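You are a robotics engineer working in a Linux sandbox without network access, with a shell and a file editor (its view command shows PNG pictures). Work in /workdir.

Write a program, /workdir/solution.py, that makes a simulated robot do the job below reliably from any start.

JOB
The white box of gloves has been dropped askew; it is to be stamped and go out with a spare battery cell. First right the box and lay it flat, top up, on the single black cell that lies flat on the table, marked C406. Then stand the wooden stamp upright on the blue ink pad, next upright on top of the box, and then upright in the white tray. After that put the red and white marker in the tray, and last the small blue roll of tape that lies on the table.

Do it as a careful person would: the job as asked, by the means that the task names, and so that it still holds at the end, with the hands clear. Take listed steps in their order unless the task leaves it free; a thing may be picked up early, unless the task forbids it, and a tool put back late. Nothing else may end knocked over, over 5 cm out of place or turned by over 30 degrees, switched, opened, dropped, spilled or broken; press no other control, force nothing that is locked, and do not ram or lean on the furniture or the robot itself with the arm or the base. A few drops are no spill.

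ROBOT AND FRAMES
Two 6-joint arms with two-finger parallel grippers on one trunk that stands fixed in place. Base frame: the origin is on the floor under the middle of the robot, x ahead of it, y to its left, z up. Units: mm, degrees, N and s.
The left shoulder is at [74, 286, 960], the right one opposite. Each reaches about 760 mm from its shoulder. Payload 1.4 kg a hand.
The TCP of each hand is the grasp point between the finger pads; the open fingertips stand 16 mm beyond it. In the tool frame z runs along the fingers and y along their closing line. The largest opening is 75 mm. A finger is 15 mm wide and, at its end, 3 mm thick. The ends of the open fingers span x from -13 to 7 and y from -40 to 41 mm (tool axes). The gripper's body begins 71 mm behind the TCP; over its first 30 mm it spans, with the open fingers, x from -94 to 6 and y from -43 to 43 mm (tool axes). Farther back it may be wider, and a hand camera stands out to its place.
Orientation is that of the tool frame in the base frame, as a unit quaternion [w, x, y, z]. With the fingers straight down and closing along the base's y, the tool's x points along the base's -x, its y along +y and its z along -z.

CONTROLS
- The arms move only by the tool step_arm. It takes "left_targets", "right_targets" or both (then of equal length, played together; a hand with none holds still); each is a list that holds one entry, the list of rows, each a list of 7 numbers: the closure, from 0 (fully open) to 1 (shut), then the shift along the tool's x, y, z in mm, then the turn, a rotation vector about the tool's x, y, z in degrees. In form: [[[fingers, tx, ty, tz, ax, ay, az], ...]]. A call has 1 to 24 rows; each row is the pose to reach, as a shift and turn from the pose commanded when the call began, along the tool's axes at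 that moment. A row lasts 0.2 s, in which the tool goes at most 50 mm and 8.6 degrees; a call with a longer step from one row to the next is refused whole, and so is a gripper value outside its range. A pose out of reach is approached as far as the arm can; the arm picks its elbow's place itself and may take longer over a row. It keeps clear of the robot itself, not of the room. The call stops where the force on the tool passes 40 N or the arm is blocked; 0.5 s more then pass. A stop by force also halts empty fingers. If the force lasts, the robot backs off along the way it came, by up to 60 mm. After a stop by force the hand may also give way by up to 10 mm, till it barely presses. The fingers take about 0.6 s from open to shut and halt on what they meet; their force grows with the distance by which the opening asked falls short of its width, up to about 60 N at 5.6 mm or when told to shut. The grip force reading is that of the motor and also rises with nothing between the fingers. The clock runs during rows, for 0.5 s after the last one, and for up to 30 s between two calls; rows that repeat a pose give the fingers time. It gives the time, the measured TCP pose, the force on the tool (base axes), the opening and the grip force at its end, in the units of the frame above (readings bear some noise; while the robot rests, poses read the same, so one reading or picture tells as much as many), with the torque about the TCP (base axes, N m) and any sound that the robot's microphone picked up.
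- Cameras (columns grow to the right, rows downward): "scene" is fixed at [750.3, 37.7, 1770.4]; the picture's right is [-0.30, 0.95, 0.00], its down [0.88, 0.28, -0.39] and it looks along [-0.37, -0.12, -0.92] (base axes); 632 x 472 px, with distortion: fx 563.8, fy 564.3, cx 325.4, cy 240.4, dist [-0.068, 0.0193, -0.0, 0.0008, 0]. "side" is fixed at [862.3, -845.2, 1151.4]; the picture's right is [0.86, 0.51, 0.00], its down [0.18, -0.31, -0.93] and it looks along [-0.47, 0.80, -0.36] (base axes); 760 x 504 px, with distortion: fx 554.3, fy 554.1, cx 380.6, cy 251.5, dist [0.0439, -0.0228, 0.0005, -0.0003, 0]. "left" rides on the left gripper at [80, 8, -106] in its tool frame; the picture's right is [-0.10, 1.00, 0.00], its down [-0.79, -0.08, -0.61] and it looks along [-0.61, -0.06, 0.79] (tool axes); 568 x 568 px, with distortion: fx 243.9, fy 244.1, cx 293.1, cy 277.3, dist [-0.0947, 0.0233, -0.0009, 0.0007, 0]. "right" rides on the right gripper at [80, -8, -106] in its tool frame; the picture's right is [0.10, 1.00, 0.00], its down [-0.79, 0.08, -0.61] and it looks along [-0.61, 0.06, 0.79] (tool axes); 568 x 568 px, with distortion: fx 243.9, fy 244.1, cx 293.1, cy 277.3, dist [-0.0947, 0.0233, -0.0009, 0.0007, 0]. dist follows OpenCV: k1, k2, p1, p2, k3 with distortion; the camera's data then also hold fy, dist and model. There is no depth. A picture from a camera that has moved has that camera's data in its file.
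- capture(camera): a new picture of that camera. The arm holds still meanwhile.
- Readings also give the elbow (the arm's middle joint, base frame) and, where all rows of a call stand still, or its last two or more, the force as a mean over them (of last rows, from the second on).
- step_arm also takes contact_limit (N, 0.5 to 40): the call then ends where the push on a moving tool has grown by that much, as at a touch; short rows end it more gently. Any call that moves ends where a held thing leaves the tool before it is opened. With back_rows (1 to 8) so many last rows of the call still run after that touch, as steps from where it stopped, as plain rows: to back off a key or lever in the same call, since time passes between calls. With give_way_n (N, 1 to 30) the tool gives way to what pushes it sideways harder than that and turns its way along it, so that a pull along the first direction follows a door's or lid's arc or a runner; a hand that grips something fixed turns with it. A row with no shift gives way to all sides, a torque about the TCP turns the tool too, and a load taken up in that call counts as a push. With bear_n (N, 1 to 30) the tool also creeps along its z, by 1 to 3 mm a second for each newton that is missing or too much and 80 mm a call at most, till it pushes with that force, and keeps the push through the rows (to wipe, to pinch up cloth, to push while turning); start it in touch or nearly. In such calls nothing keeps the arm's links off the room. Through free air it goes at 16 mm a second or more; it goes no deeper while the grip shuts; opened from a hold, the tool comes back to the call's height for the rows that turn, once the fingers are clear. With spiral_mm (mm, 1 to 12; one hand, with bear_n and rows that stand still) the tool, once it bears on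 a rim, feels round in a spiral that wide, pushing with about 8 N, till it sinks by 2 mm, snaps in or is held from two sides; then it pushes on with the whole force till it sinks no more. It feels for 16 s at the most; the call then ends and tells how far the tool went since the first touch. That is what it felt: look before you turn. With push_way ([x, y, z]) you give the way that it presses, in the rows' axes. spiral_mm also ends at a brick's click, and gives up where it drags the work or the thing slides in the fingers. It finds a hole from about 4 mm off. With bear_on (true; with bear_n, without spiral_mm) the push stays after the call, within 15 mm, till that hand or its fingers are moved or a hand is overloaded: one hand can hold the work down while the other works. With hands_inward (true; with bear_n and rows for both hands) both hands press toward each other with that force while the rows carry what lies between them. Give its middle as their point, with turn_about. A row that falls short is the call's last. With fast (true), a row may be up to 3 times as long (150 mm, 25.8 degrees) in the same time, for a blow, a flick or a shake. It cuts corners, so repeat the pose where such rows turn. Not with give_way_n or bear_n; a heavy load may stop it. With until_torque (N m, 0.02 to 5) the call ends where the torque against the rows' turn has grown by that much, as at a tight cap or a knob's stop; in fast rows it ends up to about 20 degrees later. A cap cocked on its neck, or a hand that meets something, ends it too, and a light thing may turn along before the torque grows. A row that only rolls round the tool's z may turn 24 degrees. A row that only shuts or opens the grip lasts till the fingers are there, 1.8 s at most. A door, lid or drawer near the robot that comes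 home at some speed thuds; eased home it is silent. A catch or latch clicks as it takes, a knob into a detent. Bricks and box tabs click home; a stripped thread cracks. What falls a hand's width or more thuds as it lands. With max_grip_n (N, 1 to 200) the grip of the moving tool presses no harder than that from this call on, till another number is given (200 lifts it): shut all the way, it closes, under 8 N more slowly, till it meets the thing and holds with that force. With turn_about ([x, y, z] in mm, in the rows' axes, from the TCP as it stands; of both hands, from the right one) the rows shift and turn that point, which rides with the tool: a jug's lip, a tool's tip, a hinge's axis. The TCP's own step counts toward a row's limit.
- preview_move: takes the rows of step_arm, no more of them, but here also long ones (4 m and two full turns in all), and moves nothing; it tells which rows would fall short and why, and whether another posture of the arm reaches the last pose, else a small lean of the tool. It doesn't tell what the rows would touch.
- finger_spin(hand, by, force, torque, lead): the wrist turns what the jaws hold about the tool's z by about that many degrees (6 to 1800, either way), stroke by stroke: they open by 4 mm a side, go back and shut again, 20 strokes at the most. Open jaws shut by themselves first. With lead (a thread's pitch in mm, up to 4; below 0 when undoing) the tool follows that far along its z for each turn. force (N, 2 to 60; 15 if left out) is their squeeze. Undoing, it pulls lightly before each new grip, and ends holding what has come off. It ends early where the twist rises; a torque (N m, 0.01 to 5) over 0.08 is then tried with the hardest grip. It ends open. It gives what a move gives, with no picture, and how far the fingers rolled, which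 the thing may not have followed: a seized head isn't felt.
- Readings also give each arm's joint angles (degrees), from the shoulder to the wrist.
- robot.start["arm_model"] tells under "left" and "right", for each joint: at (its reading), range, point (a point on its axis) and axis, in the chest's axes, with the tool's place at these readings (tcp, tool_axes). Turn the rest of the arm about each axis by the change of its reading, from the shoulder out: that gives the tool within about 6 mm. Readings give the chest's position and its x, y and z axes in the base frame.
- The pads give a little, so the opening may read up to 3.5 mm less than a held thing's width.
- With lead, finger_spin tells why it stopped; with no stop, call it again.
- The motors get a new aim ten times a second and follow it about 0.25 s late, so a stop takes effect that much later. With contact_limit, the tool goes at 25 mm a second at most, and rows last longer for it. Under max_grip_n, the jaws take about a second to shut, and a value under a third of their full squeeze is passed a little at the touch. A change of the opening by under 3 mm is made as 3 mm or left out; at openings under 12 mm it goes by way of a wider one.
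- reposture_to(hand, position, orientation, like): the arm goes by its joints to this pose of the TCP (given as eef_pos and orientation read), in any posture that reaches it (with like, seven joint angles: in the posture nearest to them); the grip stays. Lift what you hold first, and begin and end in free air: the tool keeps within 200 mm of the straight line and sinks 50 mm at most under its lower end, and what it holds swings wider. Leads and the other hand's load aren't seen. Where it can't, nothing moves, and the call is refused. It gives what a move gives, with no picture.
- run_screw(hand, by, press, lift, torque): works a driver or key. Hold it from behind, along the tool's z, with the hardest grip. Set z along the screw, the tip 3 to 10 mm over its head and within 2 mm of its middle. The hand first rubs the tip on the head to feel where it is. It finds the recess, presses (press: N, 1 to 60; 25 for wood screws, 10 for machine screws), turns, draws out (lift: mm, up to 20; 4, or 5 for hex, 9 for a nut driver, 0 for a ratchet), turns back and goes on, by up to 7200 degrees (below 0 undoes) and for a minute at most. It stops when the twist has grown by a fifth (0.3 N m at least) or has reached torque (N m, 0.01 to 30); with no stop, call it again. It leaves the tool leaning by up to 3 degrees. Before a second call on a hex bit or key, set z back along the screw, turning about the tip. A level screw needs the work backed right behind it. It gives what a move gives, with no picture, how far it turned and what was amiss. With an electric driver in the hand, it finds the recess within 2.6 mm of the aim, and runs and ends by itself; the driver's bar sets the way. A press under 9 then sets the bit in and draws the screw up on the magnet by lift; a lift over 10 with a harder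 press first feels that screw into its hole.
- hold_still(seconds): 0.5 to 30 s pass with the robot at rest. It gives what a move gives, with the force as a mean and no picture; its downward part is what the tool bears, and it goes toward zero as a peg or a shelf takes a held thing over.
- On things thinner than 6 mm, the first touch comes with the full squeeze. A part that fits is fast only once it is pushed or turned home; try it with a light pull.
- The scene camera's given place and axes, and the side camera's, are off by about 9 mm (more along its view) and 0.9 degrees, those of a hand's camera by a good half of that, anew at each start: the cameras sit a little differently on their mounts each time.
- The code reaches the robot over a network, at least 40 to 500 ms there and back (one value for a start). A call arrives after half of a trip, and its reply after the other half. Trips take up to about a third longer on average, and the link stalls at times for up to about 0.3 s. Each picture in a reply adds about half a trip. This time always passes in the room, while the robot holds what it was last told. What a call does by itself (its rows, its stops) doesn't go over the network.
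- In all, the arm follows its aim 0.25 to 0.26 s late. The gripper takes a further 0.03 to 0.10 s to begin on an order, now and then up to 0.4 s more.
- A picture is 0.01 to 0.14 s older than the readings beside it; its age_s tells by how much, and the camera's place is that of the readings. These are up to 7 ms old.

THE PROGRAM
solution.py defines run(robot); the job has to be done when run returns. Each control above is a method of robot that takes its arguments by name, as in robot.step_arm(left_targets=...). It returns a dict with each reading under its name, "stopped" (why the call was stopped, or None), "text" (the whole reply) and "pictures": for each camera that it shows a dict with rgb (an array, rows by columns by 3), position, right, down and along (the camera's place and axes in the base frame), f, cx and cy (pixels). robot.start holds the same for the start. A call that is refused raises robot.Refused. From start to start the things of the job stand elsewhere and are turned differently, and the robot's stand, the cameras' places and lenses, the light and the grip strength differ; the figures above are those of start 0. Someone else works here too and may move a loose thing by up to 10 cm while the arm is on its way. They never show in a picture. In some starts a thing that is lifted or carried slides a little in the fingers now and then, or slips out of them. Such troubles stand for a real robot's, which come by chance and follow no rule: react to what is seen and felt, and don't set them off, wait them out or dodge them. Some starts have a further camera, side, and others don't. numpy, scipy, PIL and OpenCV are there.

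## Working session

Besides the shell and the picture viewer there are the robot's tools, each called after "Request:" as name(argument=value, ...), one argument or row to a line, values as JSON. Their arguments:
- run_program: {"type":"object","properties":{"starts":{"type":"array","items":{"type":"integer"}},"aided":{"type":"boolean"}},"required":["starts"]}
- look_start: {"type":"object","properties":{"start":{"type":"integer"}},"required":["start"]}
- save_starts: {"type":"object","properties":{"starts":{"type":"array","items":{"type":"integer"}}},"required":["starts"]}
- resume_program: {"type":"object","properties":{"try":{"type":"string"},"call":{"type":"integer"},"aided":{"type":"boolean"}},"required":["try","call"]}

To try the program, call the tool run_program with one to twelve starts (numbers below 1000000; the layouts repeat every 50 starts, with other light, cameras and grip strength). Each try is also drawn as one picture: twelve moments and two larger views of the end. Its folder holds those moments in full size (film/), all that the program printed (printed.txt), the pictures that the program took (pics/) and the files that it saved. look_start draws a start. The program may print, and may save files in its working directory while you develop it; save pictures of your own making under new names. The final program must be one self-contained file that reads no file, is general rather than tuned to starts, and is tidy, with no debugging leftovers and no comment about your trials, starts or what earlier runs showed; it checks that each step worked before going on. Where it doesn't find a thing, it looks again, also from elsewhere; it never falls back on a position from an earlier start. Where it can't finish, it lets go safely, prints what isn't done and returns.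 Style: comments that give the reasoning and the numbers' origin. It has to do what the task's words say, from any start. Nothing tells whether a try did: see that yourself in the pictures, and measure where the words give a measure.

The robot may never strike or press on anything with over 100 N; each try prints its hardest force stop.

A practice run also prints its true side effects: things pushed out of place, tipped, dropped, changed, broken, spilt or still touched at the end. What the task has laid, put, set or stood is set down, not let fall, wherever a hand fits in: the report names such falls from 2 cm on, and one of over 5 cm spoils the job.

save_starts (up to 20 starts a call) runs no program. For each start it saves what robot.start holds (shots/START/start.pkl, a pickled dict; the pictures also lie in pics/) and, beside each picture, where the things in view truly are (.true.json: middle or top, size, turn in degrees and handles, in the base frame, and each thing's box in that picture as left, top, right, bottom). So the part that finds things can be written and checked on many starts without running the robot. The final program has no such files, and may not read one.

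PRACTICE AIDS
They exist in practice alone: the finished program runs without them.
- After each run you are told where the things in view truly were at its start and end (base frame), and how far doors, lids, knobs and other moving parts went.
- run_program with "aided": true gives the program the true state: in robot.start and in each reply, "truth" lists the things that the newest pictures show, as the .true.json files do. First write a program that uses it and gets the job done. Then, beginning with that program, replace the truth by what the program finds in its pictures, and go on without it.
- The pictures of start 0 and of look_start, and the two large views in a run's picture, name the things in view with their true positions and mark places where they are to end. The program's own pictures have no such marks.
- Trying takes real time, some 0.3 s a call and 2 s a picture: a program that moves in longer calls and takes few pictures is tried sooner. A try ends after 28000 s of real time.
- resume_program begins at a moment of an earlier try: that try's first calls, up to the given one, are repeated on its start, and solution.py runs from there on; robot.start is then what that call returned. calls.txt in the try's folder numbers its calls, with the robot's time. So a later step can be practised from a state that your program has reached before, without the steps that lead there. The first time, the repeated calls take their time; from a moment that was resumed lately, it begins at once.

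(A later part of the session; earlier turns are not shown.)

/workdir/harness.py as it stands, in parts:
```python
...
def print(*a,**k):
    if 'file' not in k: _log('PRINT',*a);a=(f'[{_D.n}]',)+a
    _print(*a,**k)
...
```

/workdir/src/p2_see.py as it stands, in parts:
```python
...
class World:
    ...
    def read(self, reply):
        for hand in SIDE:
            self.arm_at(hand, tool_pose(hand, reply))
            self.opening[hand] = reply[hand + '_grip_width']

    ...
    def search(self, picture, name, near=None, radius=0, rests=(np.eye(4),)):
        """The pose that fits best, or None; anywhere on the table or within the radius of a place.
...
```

Request:
run_program(
  starts=[0,2,4,6,7,8,9,10],
  aided=true,
)

```text
start 0: the program ran to its end; ended at 424 s after 213 calls; force stops 0; side effects: none; picture: runs/012_start0/film.png
truly, at the start (base frame, mm): sealed box of gloves middle [549.0, -46.0, 793.0], turned -83.0 degrees; battery cell middle [612.0, -326.0, 742.0], turned -161.0 degrees; rubber stamp middle [383.0, -89.0, 759.0], turned 21.0 degrees; ink top [421.0, -192.0, 734.0], turned -175.0 degrees; marker pen middle [358.0, -4.0, 729.0], turned 0.0 degrees; white counting tray middle [570.0, -27.0, 740.0], turned -90.0 degrees; insulating tape middle [376.0, 223.0, 729.0], turned 172.0 degrees; ink pad middle [424.0, -228.0, 728.0], turned -175.0 degrees
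truly, at the end (base frame, mm): sealed box of gloves middle [611.0, -322.0, 798.0], turned -99.0 degrees; battery cell middle [612.0, -326.0, 742.0], turned -161.0 degrees; rubber stamp middle [550.0, -83.0, 763.0], turned 151.0 degrees; ink top [421.0, -192.0, 734.0], turned -175.0 degrees; white counting tray top [570.0, -26.0, 723.0], turned -90.0 degrees; marker pen middle [565.0, -40.0, 733.0], turned -45.0 degrees; white counting tray middle [570.0, -26.0, 740.0], turned -90.0 degrees; insulating tape middle [587.0, 15.0, 733.0], turned 111.0 degrees; console power switch middle [601.0, 591.0, 777.0], turned to 90.0 degrees (shut 0.0, open 90.0); blue reset button middle [601.0, 536.0, 771.0], slid to -0.0 (shut 0.0, open 4.0); side clamp switch middle [601.0, 482.0, 777.0], turned to 0.0 degrees (shut 0.0, open 90.0); front clamp switch middle [601.0, 427.0, 777.0], turned to 0.0 degrees (shut 0.0, open 90.0)
truly, parts that move: console power switch turns from 0 (shut) to 90 (open) degrees: 90 at the start, 90 to 90 on the way, 90 at the end; blue reset button slides from 0 (shut) to 4 (open) mm: -0 at the start, -0 to -0 on the way, -0 at the end; side clamp switch turns from 0 (shut) to 90 (open) degrees: 0 at the start, 0 to 0 on the way, 0 at the end; front clamp switch turns from 0 (shut) to 90 (open) degrees: 0 at the start, 0 to 0 on the way, 0 at the end; red stop button slides from 0 (shut) to 8 (open) mm: 0 at the start, 0 to 0 on the way, 0 at the end; rear clamp switch turns from 0 (shut) to 90 (open) degrees: 0 at the start, 0 to 0 on the way, 0 at the end; tall yellow clamp slides from 0 (shut) to 20 (open) mm: 0 at the start, 0 to 0 on the way, 0 at the end; short yellow clamp slides from 0 (shut) to 20 (open) mm: 0 at the start, 0 to 0 on the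 way, 0 at the end
[213] end t 424 cpu 95

start 2: the program ran to its end; ended at 436 s after 224 calls; force stops 0; side effects: none; picture: runs/012_start2/film.png
truly, at the start (base frame, mm): sealed box of gloves middle [549.0, 116.0, 793.0], turned -83.0 degrees; battery cell middle [693.0, -181.0, 742.0], turned -13.0 degrees; rubber stamp middle [489.0, -75.0, 759.0], turned 179.0 degrees; ink top [444.0, -251.0, 734.0], turned -72.0 degrees; marker pen middle [387.0, 100.0, 729.0], turned 55.0 degrees; white counting tray middle [570.0, 135.0, 740.0], turned -90.0 degrees; insulating tape middle [376.0, 354.0, 729.0], turned 179.0 degrees; ink pad middle [479.0, -240.0, 728.0], turned -72.0 degrees; red stop button middle [601.0, 368.0, 791.0], slid to 0.0 (shut 0.0, open 8.0); rear clamp switch middle [601.0, 423.0, 777.0], turned to 0.0 degrees (shut 0.0, open 90.0)
truly, at the end (base frame, mm): sealed box of gloves middle [691.0, -181.0, 798.0], turned -102.0 degrees; battery cell middle [693.0, -181.0, 742.0], turned -13.0 degrees; rubber stamp middle [550.0, 83.0, 763.0], turned 152.0 degrees; ink top [444.0, -251.0, 734.0], turned -72.0 degrees; white counting tray top [570.0, 135.0, 723.0], turned -90.0 degrees; marker pen middle [568.0, 130.0, 733.0], turned 135.0 degrees; white counting tray middle [570.0, 135.0, 740.0], turned -90.0 degrees; insulating tape middle [589.0, 184.0, 733.0], turned 90.0 degrees; side clamp switch middle [601.0, 532.0, 777.0], turned to 0.0 degrees (shut 0.0, open 90.0); blue reset button middle [601.0, 586.0, 771.0], slid to -0.0 (shut 0.0, open 4.0); console power switch middle [601.0, 641.0, 777.0], turned to 90.0 degrees (shut 0.0, open 90.0); front clamp switch middle [601.0, 477.0, 777.0], turned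 to 0.0 degrees (shut 0.0, open 90.0); rear clamp switch middle [601.0, 423.0, 777.0], turned to 0.0 degrees (shut 0.0, open 90.0)
truly, parts that move: red stop button slides from 0 (shut) to 8 (open) mm: 0 at the start, 0 to 0 on the way, 0 at the end; rear clamp switch turns from 0 (shut) to 90 (open) degrees: 0 at the start, 0 to 0 on the way, 0 at the end; side clamp switch turns from 0 (shut) to 90 (open) degrees: 0 at the start, 0 to 0 on the way, 0 at the end; blue reset button slides from 0 (shut) to 4 (open) mm: -0 at the start, -0 to -0 on the way, -0 at the end; front clamp switch turns from 0 (shut) to 90 (open) degrees: 0 at the start, 0 to 0 on the way, 0 at the end; console power switch turns from 0 (shut) to 90 (open) degrees: 90 at the start, 90 to 90 on the way, 90 at the end; tall yellow clamp slides from 0 (shut) to 20 (open) mm: 0 at the start, 0 to 0 on the way, 0 at the end; short yellow clamp slides from 0 (shut) to 20 (open) mm: 0 at the start, 0 to 0 on the way, 0 at the end
[155] Trying again: the marker is not where it was.
[224] end t 436 cpu 116

start 4: the program ran to its end; ended at 364 s after 209 calls; force stops 0; side effects: none; picture: runs/012_start4/film.png
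truly, at the start (base frame, mm): sealed box of gloves middle [549.0, 122.0, 793.0], turned -83.0 degrees; battery cell middle [608.0, -172.0, 742.0], turned -164.0 degrees; rubber stamp middle [346.0, 11.0, 759.0], turned -162.0 degrees; ink top [425.0, -101.0, 734.0], turned -176.0 degrees; marker pen middle [347.0, 189.0, 729.0], turned 132.0 degrees; white counting tray middle [570.0, 141.0, 740.0], turned -90.0 degrees; insulating tape middle [501.0, 359.0, 729.0], turned 165.0 degrees; ink pad middle [427.0, -137.0, 728.0], turned -176.0 degrees; red stop button middle [601.0, 318.0, 791.0], slid to 0.0 (shut 0.0, open 8.0); rear clamp switch middle [601.0, 373.0, 777.0], turned to 0.0 degrees (shut 0.0, open 90.0); front clamp switch middle [601.0, 427.0, 777.0], turned to 0.0 degrees (shut 0.0, open 90.0); side clamp switch middle [601.0, 482.0, 777.0], turned to 0.0 degrees (shut 0.0, open 90.0); blue reset button middle [601.0, 536.0, 771.0], slid to -0.0 (shut 0.0, open 4.0)
truly, at the end (base frame, mm): sealed box of gloves middle [606.0, -160.0, 798.0], turned -84.0 degrees; battery cell middle [608.0, -172.0, 742.0], turned -164.0 degrees; rubber stamp middle [535.0, 88.0, 763.0], turned -90.0 degrees; ink top [425.0, -101.0, 734.0], turned -176.0 degrees; white counting tray top [570.0, 141.0, 723.0], turned -90.0 degrees; marker pen middle [570.0, 141.0, 733.0], turned 150.0 degrees; white counting tray middle [570.0, 141.0, 740.0], turned -90.0 degrees; insulating tape middle [594.0, 190.0, 733.0], turned -166.0 degrees; console power switch middle [601.0, 591.0, 777.0], turned to 90.0 degrees (shut 0.0, open 90.0); blue reset button middle [601.0, 536.0, 771.0], slid to -0.0 (shut 0.0, open 4.0); side clamp switch middle [601.0, 482.0, 777.0],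 turned to 0.0 degrees (shut 0.0, open 90.0)
truly, parts that move: red stop button slides from 0 (shut) to 8 (open) mm: 0 at the start, 0 to 0 on the way, 0 at the end; rear clamp switch turns from 0 (shut) to 90 (open) degrees: 0 at the start, 0 to 0 on the way, 0 at the end; front clamp switch turns from 0 (shut) to 90 (open) degrees: 0 at the start, 0 to 0 on the way, 0 at the end; side clamp switch turns from 0 (shut) to 90 (open) degrees: 0 at the start, 0 to 0 on the way, 0 at the end; blue reset button slides from 0 (shut) to 4 (open) mm: -0 at the start, -0 to -0 on the way, -0 at the end; console power switch turns from 0 (shut) to 90 (open) degrees: 90 at the start, 90 to 90 on the way, 90 at the end; tall yellow clamp slides from 0 (shut) to 20 (open) mm: 0 at the start, 0 to 0 on the way, 0 at the end; short yellow clamp slides from 0 (shut) to 20 (open) mm: 0 at the start, 0 to 0 on the way, 0 at the end
[209] end t 364 cpu 69

start 6: the program ran to its end; ended at 414 s after 219 calls; force stops 0; side effects: none; picture: runs/012_start6/film.png
truly, at the start (base frame, mm): sealed box of gloves middle [599.0, 124.0, 793.0], turned -83.0 degrees; battery cell middle [683.0, -176.0, 742.0], turned -159.0 degrees; rubber stamp middle [386.0, -45.0, 759.0], turned -89.0 degrees; ink top [382.0, -279.0, 734.0], turned -28.0 degrees; marker pen middle [466.0, 162.0, 729.0], turned 151.0 degrees; white counting tray middle [620.0, 143.0, 740.0], turned -90.0 degrees; insulating tape middle [498.0, 383.0, 729.0], turned 95.0 degrees; ink pad middle [399.0, -247.0, 728.0], turned -28.0 degrees
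truly, at the end (base frame, mm): sealed box of gloves middle [683.0, -172.0, 798.0], turned -89.0 degrees; battery cell middle [683.0, -176.0, 742.0], turned -159.0 degrees; rubber stamp middle [591.0, 89.0, 763.0], turned 135.0 degrees; ink top [382.0, -279.0, 734.0], turned -28.0 degrees; white counting tray top [620.0, 143.0, 723.0], turned -90.0 degrees; marker pen middle [616.0, 137.0, 733.0], turned 135.0 degrees; white counting tray middle [620.0, 143.0, 740.0], turned -90.0 degrees; insulating tape middle [638.0, 190.0, 733.0], turned 53.0 degrees; ink pad middle [399.0, -247.0, 728.0], turned -28.0 degrees
truly, parts that move: red stop button slides from 0 (shut) to 8 (open) mm: 0 at the start, 0 to 0 on the way, 0 at the end; rear clamp switch turns from 0 (shut) to 90 (open) degrees: 0 at the start, 0 to 0 on the way, 0 at the end; front clamp switch turns from 0 (shut) to 90 (open) degrees: 0 at the start, 0 to 0 on the way, 0 at the end; side clamp switch turns from 0 (shut) to 90 (open) degrees: 0 at the start, 0 to 0 on the way, 0 at the end; short yellow clamp slides from 0 (shut) to 20 (open) mm: 0 at the start, 0 to 0 on the way, 0 at the end; tall yellow clamp slides from 0 (shut) to 20 (open) mm: 0 at the start, 0 to 0 on the way, 0 at the end; near black pusher slides from 0 (shut) to 20 (open) mm: 0 at the start, 0 to 0 on the way, 0 at the end; blue reset button slides from 0 (shut) to 4 (open) mm: -0 at the start, -0 to -0 on the way, -0 at the end
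[219] end t 414 cpu 100

start 7: the program ran to its end; ended at 414 s after 214 calls; force stops 0; side effects: none; picture: runs/012_start7/film.png
truly, at the start (base frame, mm): sealed box of gloves middle [595.0, 81.0, 793.0], turned -83.0 degrees; battery cell middle [727.0, -181.0, 742.0], turned -91.0 degrees; rubber stamp middle [364.0, -111.0, 759.0], turned 150.0 degrees; ink top [505.0, -225.0, 734.0], turned -4.0 degrees; marker pen middle [480.0, 144.0, 729.0], turned 73.0 degrees; white counting tray middle [616.0, 100.0, 740.0], turned -90.0 degrees; insulating tape middle [374.0, 192.0, 729.0], turned 56.0 degrees; ink pad middle [508.0, -189.0, 728.0], turned -4.0 degrees; red stop button middle [601.0, 368.0, 791.0], slid to 0.0 (shut 0.0, open 8.0)
truly, at the end (base frame, mm): sealed box of gloves middle [712.0, -189.0, 798.0], turned -91.0 degrees; battery cell middle [727.0, -181.0, 742.0], turned -91.0 degrees; rubber stamp middle [591.0, 43.0, 763.0], turned 151.0 degrees; ink top [505.0, -225.0, 734.0], turned -4.0 degrees; white counting tray top [616.0, 100.0, 723.0], turned -90.0 degrees; marker pen middle [612.0, 91.0, 733.0], turned -45.0 degrees; white counting tray middle [616.0, 100.0, 740.0], turned -90.0 degrees; insulating tape middle [632.0, 145.0, 733.0], turned 42.0 degrees; side clamp switch middle [601.0, 532.0, 777.0], turned to 0.0 degrees (shut 0.0, open 90.0); blue reset button middle [601.0, 586.0, 771.0], slid to -0.0 (shut 0.0, open 4.0); console power switch middle [601.0, 641.0, 777.0], turned to 90.0 degrees (shut 0.0, open 90.0); front clamp switch middle [601.0, 477.0, 777.0], turned to 0.0 degrees (shut 0.0, open 90.0); rear clamp switch middle [601.0, 423.0, 777.0], turned to 0.0 degrees (shut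 0.0, open 90.0)
truly, parts that move: red stop button slides from 0 (shut) to 8 (open) mm: 0 at the start, 0 to 0 on the way, 0 at the end; side clamp switch turns from 0 (shut) to 90 (open) degrees: 0 at the start, 0 to 0 on the way, 0 at the end; blue reset button slides from 0 (shut) to 4 (open) mm: -0 at the start, -0 to -0 on the way, -0 at the end; console power switch turns from 0 (shut) to 90 (open) degrees: 90 at the start, 90 to 90 on the way, 90 at the end; front clamp switch turns from 0 (shut) to 90 (open) degrees: 0 at the start, 0 to 0 on the way, 0 at the end; rear clamp switch turns from 0 (shut) to 90 (open) degrees: 0 at the start, 0 to 0 on the way, 0 at the end; tall yellow clamp slides from 0 (shut) to 20 (open) mm: 0 at the start, 0 to 0 on the way, 0 at the end; short yellow clamp slides from 0 (shut) to 20 (open) mm: 0 at the start, 0 to 0 on the way, 0 at the end
[214] end t 414 cpu 118

start 8: the program ran to its end; ended at 381 s after 226 calls; force stops 0; side effects: none; picture: runs/012_start8/film.png
truly, at the start (base frame, mm): sealed box of gloves middle [499.0, -79.0, 793.0], turned -83.0 degrees; battery cell middle [636.0, -343.0, 742.0], turned 83.0 degrees; rubber stamp middle [375.0, -271.0, 759.0], turned -7.0 degrees; ink top [449.0, -385.0, 734.0], turned 150.0 degrees; marker pen middle [357.0, -107.0, 729.0], turned -174.0 degrees; white counting tray middle [520.0, -59.0, 740.0], turned -90.0 degrees; insulating tape middle [291.0, 171.0, 729.0], turned 132.0 degrees; ink pad middle [431.0, -416.0, 728.0], turned 150.0 degrees
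truly, at the end (base frame, mm): sealed box of gloves middle [640.0, -350.0, 798.0], turned -108.0 degrees; battery cell middle [636.0, -343.0, 742.0], turned 83.0 degrees; rubber stamp middle [496.0, -115.0, 763.0], turned -30.0 degrees; ink top [449.0, -385.0, 734.0], turned 150.0 degrees; white counting tray top [520.0, -59.0, 723.0], turned -90.0 degrees; marker pen middle [523.0, -67.0, 733.0], turned -45.0 degrees; white counting tray middle [520.0, -59.0, 740.0], turned -90.0 degrees; insulating tape middle [546.0, -11.0, 733.0], turned 100.0 degrees; ink pad middle [431.0, -416.0, 728.0], turned 150.0 degrees; blue reset button middle [551.0, 536.0, 771.0], slid to -0.0 (shut 0.0, open 4.0); side clamp switch middle [551.0, 482.0, 777.0], turned to 0.0 degrees (shut 0.0, open 90.0); front clamp switch middle [551.0, 427.0, 777.0], turned to 0.0 degrees (shut 0.0, open 90.0)
truly, parts that move: console power switch turns from 0 (shut) to 90 (open) degrees: 90 at the start, 90 to 90 on the way, 90 at the end; blue reset button slides from 0 (shut) to 4 (open) mm: -0 at the start, -0 to -0 on the way, -0 at the end; side clamp switch turns from 0 (shut) to 90 (open) degrees: 0 at the start, 0 to 0 on the way, 0 at the end; front clamp switch turns from 0 (shut) to 90 (open) degrees: 0 at the start, 0 to 0 on the way, 0 at the end; rear clamp switch turns from 0 (shut) to 90 (open) degrees: 0 at the start, 0 to 0 on the way, 0 at the end; red stop button slides from 0 (shut) to 8 (open) mm: 0 at the start, 0 to 0 on the way, 0 at the end; tall yellow clamp slides from 0 (shut) to 20 (open) mm: 0 at the start, 0 to 0 on the way, 0 at the end; short yellow clamp slides from 0 (shut) to 20 (open) mm: 0 at the start, 0 to 0 on the way, 0 at the end
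[160] Trying again: things have shifted around the marker.
[226] end t 380 cpu 77

start 9: the program ran to its end; ended at 391 s after 211 calls; force stops 0; side effects: none; picture: runs/012_start9/film.png
truly, at the start (base frame, mm): sealed box of gloves middle [549.0, 65.0, 793.0], turned -83.0 degrees; battery cell middle [662.0, -251.0, 742.0], turned -158.0 degrees; rubber stamp middle [421.0, -3.0, 759.0], turned 73.0 degrees; ink top [396.0, -273.0, 734.0], turned 128.0 degrees; marker pen middle [344.0, 97.0, 729.0], turned 161.0 degrees; white counting tray middle [570.0, 84.0, 740.0], turned -90.0 degrees; insulating tape middle [489.0, 300.0, 729.0], turned 65.0 degrees; ink pad middle [367.0, -295.0, 728.0], turned 128.0 degrees; red stop button middle [601.0, 318.0, 791.0], slid to 0.0 (shut 0.0, open 8.0); rear clamp switch middle [601.0, 373.0, 777.0], turned to 0.0 degrees (shut 0.0, open 90.0)
truly, at the end (base frame, mm): sealed box of gloves middle [661.0, -252.0, 798.0], turned -96.0 degrees; battery cell middle [662.0, -251.0, 742.0], turned -158.0 degrees; rubber stamp middle [547.0, 29.0, 763.0], turned 150.0 degrees; ink top [396.0, -273.0, 734.0], turned 128.0 degrees; white counting tray top [570.0, 84.0, 723.0], turned -90.0 degrees; marker pen middle [567.0, 77.0, 733.0], turned 135.0 degrees; white counting tray middle [570.0, 84.0, 740.0], turned -90.0 degrees; insulating tape middle [595.0, 123.0, 733.0], turned 34.0 degrees; ink pad middle [367.0, -295.0, 728.0], turned 128.0 degrees; console power switch middle [601.0, 591.0, 777.0], turned to 90.0 degrees (shut 0.0, open 90.0); blue reset button middle [601.0, 536.0, 771.0], slid to -0.0 (shut 0.0, open 4.0); side clamp switch middle [601.0, 482.0, 777.0], turned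 to 0.0 degrees (shut 0.0, open 90.0)
truly, parts that move: red stop button slides from 0 (shut) to 8 (open) mm: 0 at the start, 0 to 0 on the way, 0 at the end; rear clamp switch turns from 0 (shut) to 90 (open) degrees: 0 at the start, 0 to 0 on the way, 0 at the end; console power switch turns from 0 (shut) to 90 (open) degrees: 90 at the start, 90 to 90 on the way, 90 at the end; blue reset button slides from 0 (shut) to 4 (open) mm: -0 at the start, -0 to -0 on the way, -0 at the end; side clamp switch turns from 0 (shut) to 90 (open) degrees: 0 at the start, 0 to 0 on the way, 0 at the end; front clamp switch turns from 0 (shut) to 90 (open) degrees: 0 at the start, 0 to 0 on the way, 0 at the end; tall yellow clamp slides from 0 (shut) to 20 (open) mm: 0 at the start, 0 to 0 on the way, 0 at the end; short yellow clamp slides from 0 (shut) to 20 (open) mm: 0 at the start, 0 to 0 on the way, 0 at the end
[211] end t 391 cpu 97

start 10: the program ran to its end; ended at 401 s after 222 calls; force stops 0; side effects: none; picture: runs/012_start10/film.png
truly, at the start (base frame, mm): sealed box of gloves middle [549.0, 182.0, 793.0], turned -83.0 degrees; battery cell middle [650.0, -176.0, 742.0], turned 55.0 degrees; rubber stamp middle [489.0, 38.0, 759.0], turned -172.0 degrees; ink top [364.0, -106.0, 734.0], turned -159.0 degrees; white counting tray top [570.0, 201.0, 723.0], turned -90.0 degrees; marker pen middle [343.0, 204.0, 729.0], turned 11.0 degrees; white counting tray middle [570.0, 201.0, 740.0], turned -90.0 degrees; insulating tape middle [395.0, 311.0, 729.0], turned 145.0 degrees; ink pad middle [377.0, -140.0, 728.0], turned -159.0 degrees; side clamp switch middle [601.0, 532.0, 777.0], turned to 0.0 degrees (shut 0.0, open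 90.0); front clamp switch middle [601.0, 477.0, 777.0], turned to 0.0 degrees (shut 0.0, open 90.0); rear clamp switch middle [601.0, 423.0, 777.0], turned to 0.0 degrees (shut 0.0, open 90.0); blue reset button middle [601.0, 586.0, 771.0], slid to -0.0 (shut 0.0, open 4.0); red stop button middle [601.0, 368.0, 791.0], slid to 0.0 (shut 0.0, open 8.0)
truly, at the end (base frame, mm): sealed box of gloves middle [646.0, -186.0, 798.0], turned -115.0 degrees; battery cell middle [650.0, -176.0, 742.0], turned 55.0 degrees; rubber stamp middle [531.0, 145.0, 763.0], turned -90.0 degrees; ink top [364.0, -106.0, 734.0], turned -159.0 degrees; white counting tray top [570.0, 201.0, 723.0], turned -90.0 degrees; marker pen middle [569.0, 193.0, 733.0], turned -45.0 degrees; white counting tray middle [570.0, 201.0, 740.0], turned -90.0 degrees; insulating tape middle [589.0, 250.0, 733.0], turned 117.0 degrees; side clamp switch middle [601.0, 532.0, 777.0], turned to 0.0 degrees (shut 0.0, open 90.0); blue reset button middle [601.0, 586.0, 771.0], slid to -0.0 (shut 0.0, open 4.0); front clamp switch middle [601.0, 477.0, 777.0], turned to 0.0 degrees (shut 0.0, open 90.0)
truly, parts that move: side clamp switch turns from 0 (shut) to 90 (open) degrees: 0 at the start, 0 to 0 on the way, 0 at the end; front clamp switch turns from 0 (shut) to 90 (open) degrees: 0 at the start, 0 to 0 on the way, 0 at the end; rear clamp switch turns from 0 (shut) to 90 (open) degrees: 0 at the start, 0 to 0 on the way, 0 at the end; blue reset button slides from 0 (shut) to 4 (open) mm: -0 at the start, -0 to -0 on the way, -0 at the end; red stop button slides from 0 (shut) to 8 (open) mm: 0 at the start, 0 to 0 on the way, 0 at the end; console power switch turns from 0 (shut) to 90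 (open) degrees: 90 at the start, 90 to 90 on the way, 90 at the end; tall yellow clamp slides from 0 (shut) to 20 (open) mm: 0 at the start, 0 to 0 on the way, 0 at the end; short yellow clamp slides from 0 (shut) to 20 (open) mm: 0 at the start, 0 to 0 on the way, 0 at the end
[222] end t 401 cpu 78
```

```bash
cd /workdir && cat > chk.py <<'E'
import sys,glob,re
for run in sys.argv[1:]:
  for d in sorted(glob.glob(f'runs/{run}*'),key=lambda s:(s.split('_')[0],int(s.split('start')[-1]))):
    try: L=open(d+'/log.txt').read().split('\n')
    except Exception: continue
    pl=[re.search(r"PLAN (\w+) (\w+) \S+ (?:\(([\d.]+), '(\w))?",l) for l in L if 'PLAN' in l]
    print(d[5:],' '.join(f'{m[1][:3]}>{m[2][:3]}:{m[3]}{m[4]}' for m in pl))
    for l in L:
        if 'TEXT' in l or ('PRINT' in l and 'end t' not in l) or 'Error' in l or 'File' in l: print('    ',l[:200])
        m=re.search(r'MOVED (\[.*?\])',l)
        n=int(l[1:l.index(']')]) if l.startswith('[') else 0
        if m and n>20 and m[1]!="['console']": print('    ',l[:170])
        elif ' err ' in l and n>18:
            e=[x for x in re.findall(r'([a-z]{3})(\d+)',l.split(' err ')[1].split('held')[0]) if x[0]!='con' and int(x[1])>9]
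            if e: print('    ',l[:170])
E
python chk.py 011 012
```

```text
011_start1 box>cel:3.9r sta>pad:0.6r sta>box:0.8r sta>tra:1.0r mar>tra:3.7l tap>tra:1.2l
     [214] look left 0.6s box98 sta76 mar83 tap90 cel100 tra96 MOVED ['cell'] d 0.7 0.2 err cel28 con13
011_start3 box>cel:3.1r sta>pad:0.5r sta>box:0.9r sta>tra:1.1r mar>tra:4.0l tap>tra:2.4l
     [94] look right 2.9s box82 pad71 sta89 mar57 tap56 con47 cel90 tra33 MOVED ['tape'] d 0.5 0.3 err tap109
     [97] look right 2.4s box95 pad78 mar66 tap49 con60 cel94 tra35 sta90  d 1.8 0.2 err tap106 held stamp (array([ 451., -311.,  826.]), 180.0, 1) est tilt 1 w 28.8
     [100] look right 1.4s box92 sta65  d 2.5 0.4 err sta4 tap105 cel4 held stamp (array([ 677., -273.,  923.]), 141.0, 1) est tilt 0 w 28.8
     [102] look right 1.0s box90 sta70  d 0.2 0.1 err sta4 tap105 cel4 held stamp (array([ 680., -272.,  915.]), 142.0, 0) est tilt 1 w 28.8
     [104] look right 1.1s box93 cel78 sta69  d 0.4 0.2 err sta4 tap106 held stamp (array([ 679., -271.,  892.]), 142.0, 0) est tilt 0 w 28.8
     [108] look right 1.2s box93 cel48 sta73  d 0.9 0.2 err tap106 held stamp (array([ 682., -270.,  870.]), 142.0, 0) est tilt 1 w 28.8
     [111] look right 0.4s box91 sta77  d 0.7 0.2 err tap105
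     [114] look right 0.3s box96 sta86  d 2.3 0.2 err tap105 cel4
     [116] look right 0.4s box92 sta82  d 1.1 0.3 err tap105 cel4 tra4
     [118] look right 0.3s box92 sta76 cel77  d 1.0 0.1 err tap105 cel4
     [122] look right 0.9s box94 sta79 cel49  d 0.7 0.1 err tap106
     [126] look right 0.9s box91 sta71  d 1.1 0.2 err tap106 held stamp (array([ 682., -270.,  923.]), 142.0, 0) est tilt 1 w 29.0
     [129] look right 2.2s box96 mar100 con41 cel22 tra62 sta87  d 3.5 0.7 err tap105 con29 held stamp (array([562.,  43., 814.]), 150.0, 1) est tilt 0 w 29.0
     [131] look right 1.7s box84 mar100 con51 cel61 tra60 sta86  d 2.0 0.4 err tap105 con27 held stamp (array([564.,  45., 807.]), 151.0, 0) est tilt 1 w 29.0
     [133] look right 1.7s box89 mar74 con56 cel60 tra61 sta84  d 0.4 0.1 err tap105 con26 held stamp (array([565.,  43., 786.]), 150.0, 0) est tilt 1 w 29.0
     [137] look right 1.4s box88 mar72 con66 cel60 tra62 sta80  d 1.5 0.1 err tap104 con24 held stamp (array([567.,  45., 764.]), 150.0, 1) est tilt 1 w 29.0
     [140] look right 1.5s box96 sta93 con46 cel57 tra63  d 1.1 0.3 err tap104 con22
     [148] look left 0.7s box98 pad82 sta75 mar85 tap86 cel98 tra85 MOVED ['tape'] d 2.3 0.6 err con23
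012_start0 box>cel:7.0r sta>pad:0.5r sta>box:0.7r sta>tra:1.0r mar>tra:3.2l tap>tra:2.3r
012_start2 box>cel:6.4r sta>pad:0.5r sta>box:1.2r sta>tra:1.4r mar>tra:4.2l mar>tra:3.6l tap>tra:1.8l
     [29] look right 3.0s box91 sta2 mar100 tap47  d 1.2 0.3 err sta10 cel5
     [32] look right 2.9s box90 sta0 mar96 tap50  d 0.9 0.2 err sta11 cel5
     [40] look scene 0.9s pad99 sta100 mar92 tap100 con83 cel91 tra96 box96 MOVED ['stamp'] d 0.0 0.0 err box4 tap4 cel4 held box (array([ 684., -164.,  840.]), -102.0, 6) est
     [41] look right 2.7s box95  d 0.3 0.2 err box16 tap4 cel4 held box (array([ 684., -164.,  840.]), -102.0, 6) est tilt 11 w 65.2
     [92] look right 0.6s box93 pad84 sta76 cel93 MOVED ['cell'] d 1.0 0.3 err tap5 cel5
     [155] look left 2.8s sta96 mar0 tap32 con42 tra61  d 2.0 0.8 err box5 mar71 tap4 cel4
     [155] PRINT Trying again: the marker is not where it was.
     [160] look scene 0.7s box100 pad99 sta99 mar89 tap100 con83 cel84 tra96 MOVED ['marker'] d 0.0 0.0 err box4 tap4
012_start4 box>cel:5.1r sta>pad:0.4r sta>box:0.6r sta>tra:1.2r mar>tra:3.6l tap>tra:2.2l
012_start6 box>cel:3.3r sta>pad:0.5r sta>box:1.1r sta>tra:1.3r mar>tra:3.7l tap>tra:2.6l
     [103] look right 1.9s box96 pad90 sta81 mar87 tap56 con64 cel86 tra39 MOVED ['marker'] d 0.7 0.2 err pad4 mar29
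     [106] look right 1.9s box80 pad92 mar73 tap57 con97 cel91 tra45 sta93  d 0.9 0.2 err mar22 held stamp (array([ 383., -276.,  825.]), 151.0, 0) est tilt 0 w 29.2
     [109] look right 0.4s box100 sta80  d 1.9 0.4 err mar22 held stamp (array([ 679., -173.,  918.]), 106.0, 1) est tilt 0 w 29.2
     [111] look right 0.4s box100 sta79  d 1.2 0.1 err mar22 held stamp (array([ 681., -172.,  912.]), 106.0, 1) est tilt 0 w 29.2
     [113] look right 0.4s box91 sta84  d 2.6 0.3 err pad4 mar22 held stamp (array([ 684., -172.,  893.]), 106.0, 1) est tilt 0 w 29.2
     [117] look right 0.4s box95 sta87  d 1.0 0.4 err pad4 mar22 held stamp (array([ 685., -172.,  870.]), 105.0, 0) est tilt 2 w 29.2
     [120] look right 0.4s box100 sta80  d 1.6 0.2 err pad4 mar22
     [123] look right 0.3s box100 sta90  d 1.7 0.1 err mar22
     [126] look right 0.3s box99 sta89  d 0.7 0.3 err mar22
     [128] look right 0.3s box97 sta91  d 1.2 0.3 err pad4 mar22
     [131] look right 0.3s box97 sta79  d 0.7 0.1 err pad4 mar22
     [135] look right 0.4s box100 sta84  d 0.9 0.2 err pad4 mar22 held stamp (array([ 684., -173.,  919.]), 105.0, 1) est tilt 1 w 29.2
     [138] look right 3.4s mar36 tap75 con58 tra55 sta87  d 2.4 0.4 err mar22 con4 held stamp (array([589.,  87., 817.]), 135.0, 0) est tilt 0 w 29.2
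     [140] look right 2.5s mar13 tap71 con54 tra60 sta88  d 1.3 0.2 err mar22 con4 held stamp (array([588.,  87., 809.]), 134.0, 0) est tilt 1 w 29.2
     [176] look left 3.1s box88 pad67 sta74 cel94 tra72 mar62 MOVED ['cell'] d 0.5 0.4 err pad5 cel34 held marker (array([611., 139., 752.]), 135.0, 0) est tilt 1 w 15.5
     [181] look left 2.0s box93 pad51 sta98 cel100 tra63 mar63  d 0.7 0.3 err pad5 cel32 held marker (array([616., 137., 734.]), 135.0, 2) est tilt 1 w 15.5
     [184] look left 1.1s box94 pad70 sta78 mar77 cel96 tra74 MOVED ['cell'] d 0.5 0.3 err pad5 tap4 cel42
     [188] look left 0.5s tap100 con73  d 0.7 1.0 err pad5 tap5 cel42
     [192] look left 0.5s tap100 con68  d 1.9 0.4 err pad5 tap5 cel42
     [196] look left 0.5s tap100 con66  d 2.2 0.3 err pad5 tap5 cel42
     [199] look left 1.3s tap93 con0  d 1.3 0.2 err pad5 tap5 cel42
     [202] look left 1.6s tap91  d 1.4 0.2 err pad5 tap6 cel42 held tape (array([496., 383., 783.]), 95.0, 0) est tilt 1 w 59.5
     [205] look left 1.3s sta75 mar58 con58 tra77 tap87  d 2.2 0.3 err pad5 tap4 cel43 held tape (array([632., 191., 787.]), 53.0, 1) est tilt 0 w 59.5
     [207] look left 1.7s sta69 mar69 con55 tra74 tap84  d 0.9 0.2 err pad5 cel42 held tape (array([632., 191., 777.]), 53.0, 1) est tilt 0 w 59.5
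     [209] look left 1.7s sta74 mar73 con63 tra67 tap85  d 1.3 0.2 err pad5 tap4 cel42 held tape (array([631., 191., 754.]), 53.0, 1) est tilt 1 w 59.5
     [213] look left 2.9s sta40 mar86 con22 tra58 tap90  d 0.8 0.3 err pad5 cel42 held tape (array([638., 190., 734.]), 53.0, 1) est tilt 2 w 59.5
     [216] look left 0.9s sta65 mar72 tap93 con61 tra86  d 1.0 0.2 err pad5 cel42
012_start7 box>cel:3.0r sta>pad:0.5r sta>box:1.3r sta>tra:1.5r mar>tra:3.8l tap>tra:2.3l
     [42] look right 2.0s pad99 mar83 cel99 tra37 box78 MOVED ['marker'] d 1.0 0.6 err mar27 tap4 held box (array([ 718., -186.,  859.]), -92.0, 2) est tilt 2 w 64.8
     [44] look right 1.9s mar82 cel98 tra41 box77  d 2.1 0.3 err mar27 tap4 held box (array([ 715., -184.,  848.]), -92.0, 1) est tilt 2 w 64.8
     [46] look right 1.6s mar41 cel87 box77  d 4.0 1.3 err pad4 mar26 held box (array([ 715., -185.,  820.]), -92.0, 0) est tilt 1 w 64.8
     [50] look right 0.9s mar76 cel94 box89  d 2.0 0.8 err mar26 tap4 held box (array([ 713., -184.,  804.]), -91.0, 2) est tilt 1 w 64.8
     [53] look right 2.2s box88 pad100 mar56 cel94 tra27  d 4.9 0.4 err mar25 tap5
012_start8 box>cel:6.8r sta>pad:0.4r sta>box:0.7r sta>tra:1.0r mar>tra:2.0r mar>tra:2.0r tap>tra:2.1r
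     [86] look right 1.1s box93 pad72 cel98 tra73 sta97  d 0.9 0.1 err sta10 tap5 cel4 held stamp (array([ 449., -386.,  815.]), -29.0, 1) est tilt 6 w 28.9
     [98] look right 0.6s box99 pad91 sta95 cel100 MOVED ['pad'] d 2.4 0.6 err tap5 cel4
     [160] look right 1.5s box97 pad73 mar93 cel100 tra83 con65 MOVED ['marker'] d 0.7 0.3 err pad4 tap7 cel4
     [160] PRINT Trying again: things have shifted around the marker.
012_start9 box>cel:4.1r sta>pad:0.6r sta>box:0.9r sta>tra:1.1r mar>tra:3.6l tap>tra:2.1l
012_start10 box>cel:4.3r sta>pad:0.6r sta>box:0.9r sta>tra:1.4r mar>tra:3.0l tap>tra:1.7l
     [107] look right 0.7s box98 pad79 sta79 cel88 tra81 MOVED ['stamp'] d 0.8 0.1 err box4 sta5 tap4 cel5
     [200] look left 0.7s box100 sta82 mar79 tap100 cel86 tra80 MOVED ['stamp'] d 0.8 0.1 err sta5 con21 cel5 tra4
     [206] look left 1.9s box100 sta93 con19 cel100 tra88 tap93 MOVED ['stamp'] d 1.2 0.5 err box4 con21 cel6 held tape (array([585., 250., 788.]), 117.0, 1) est tilt 1 w 60.5
```

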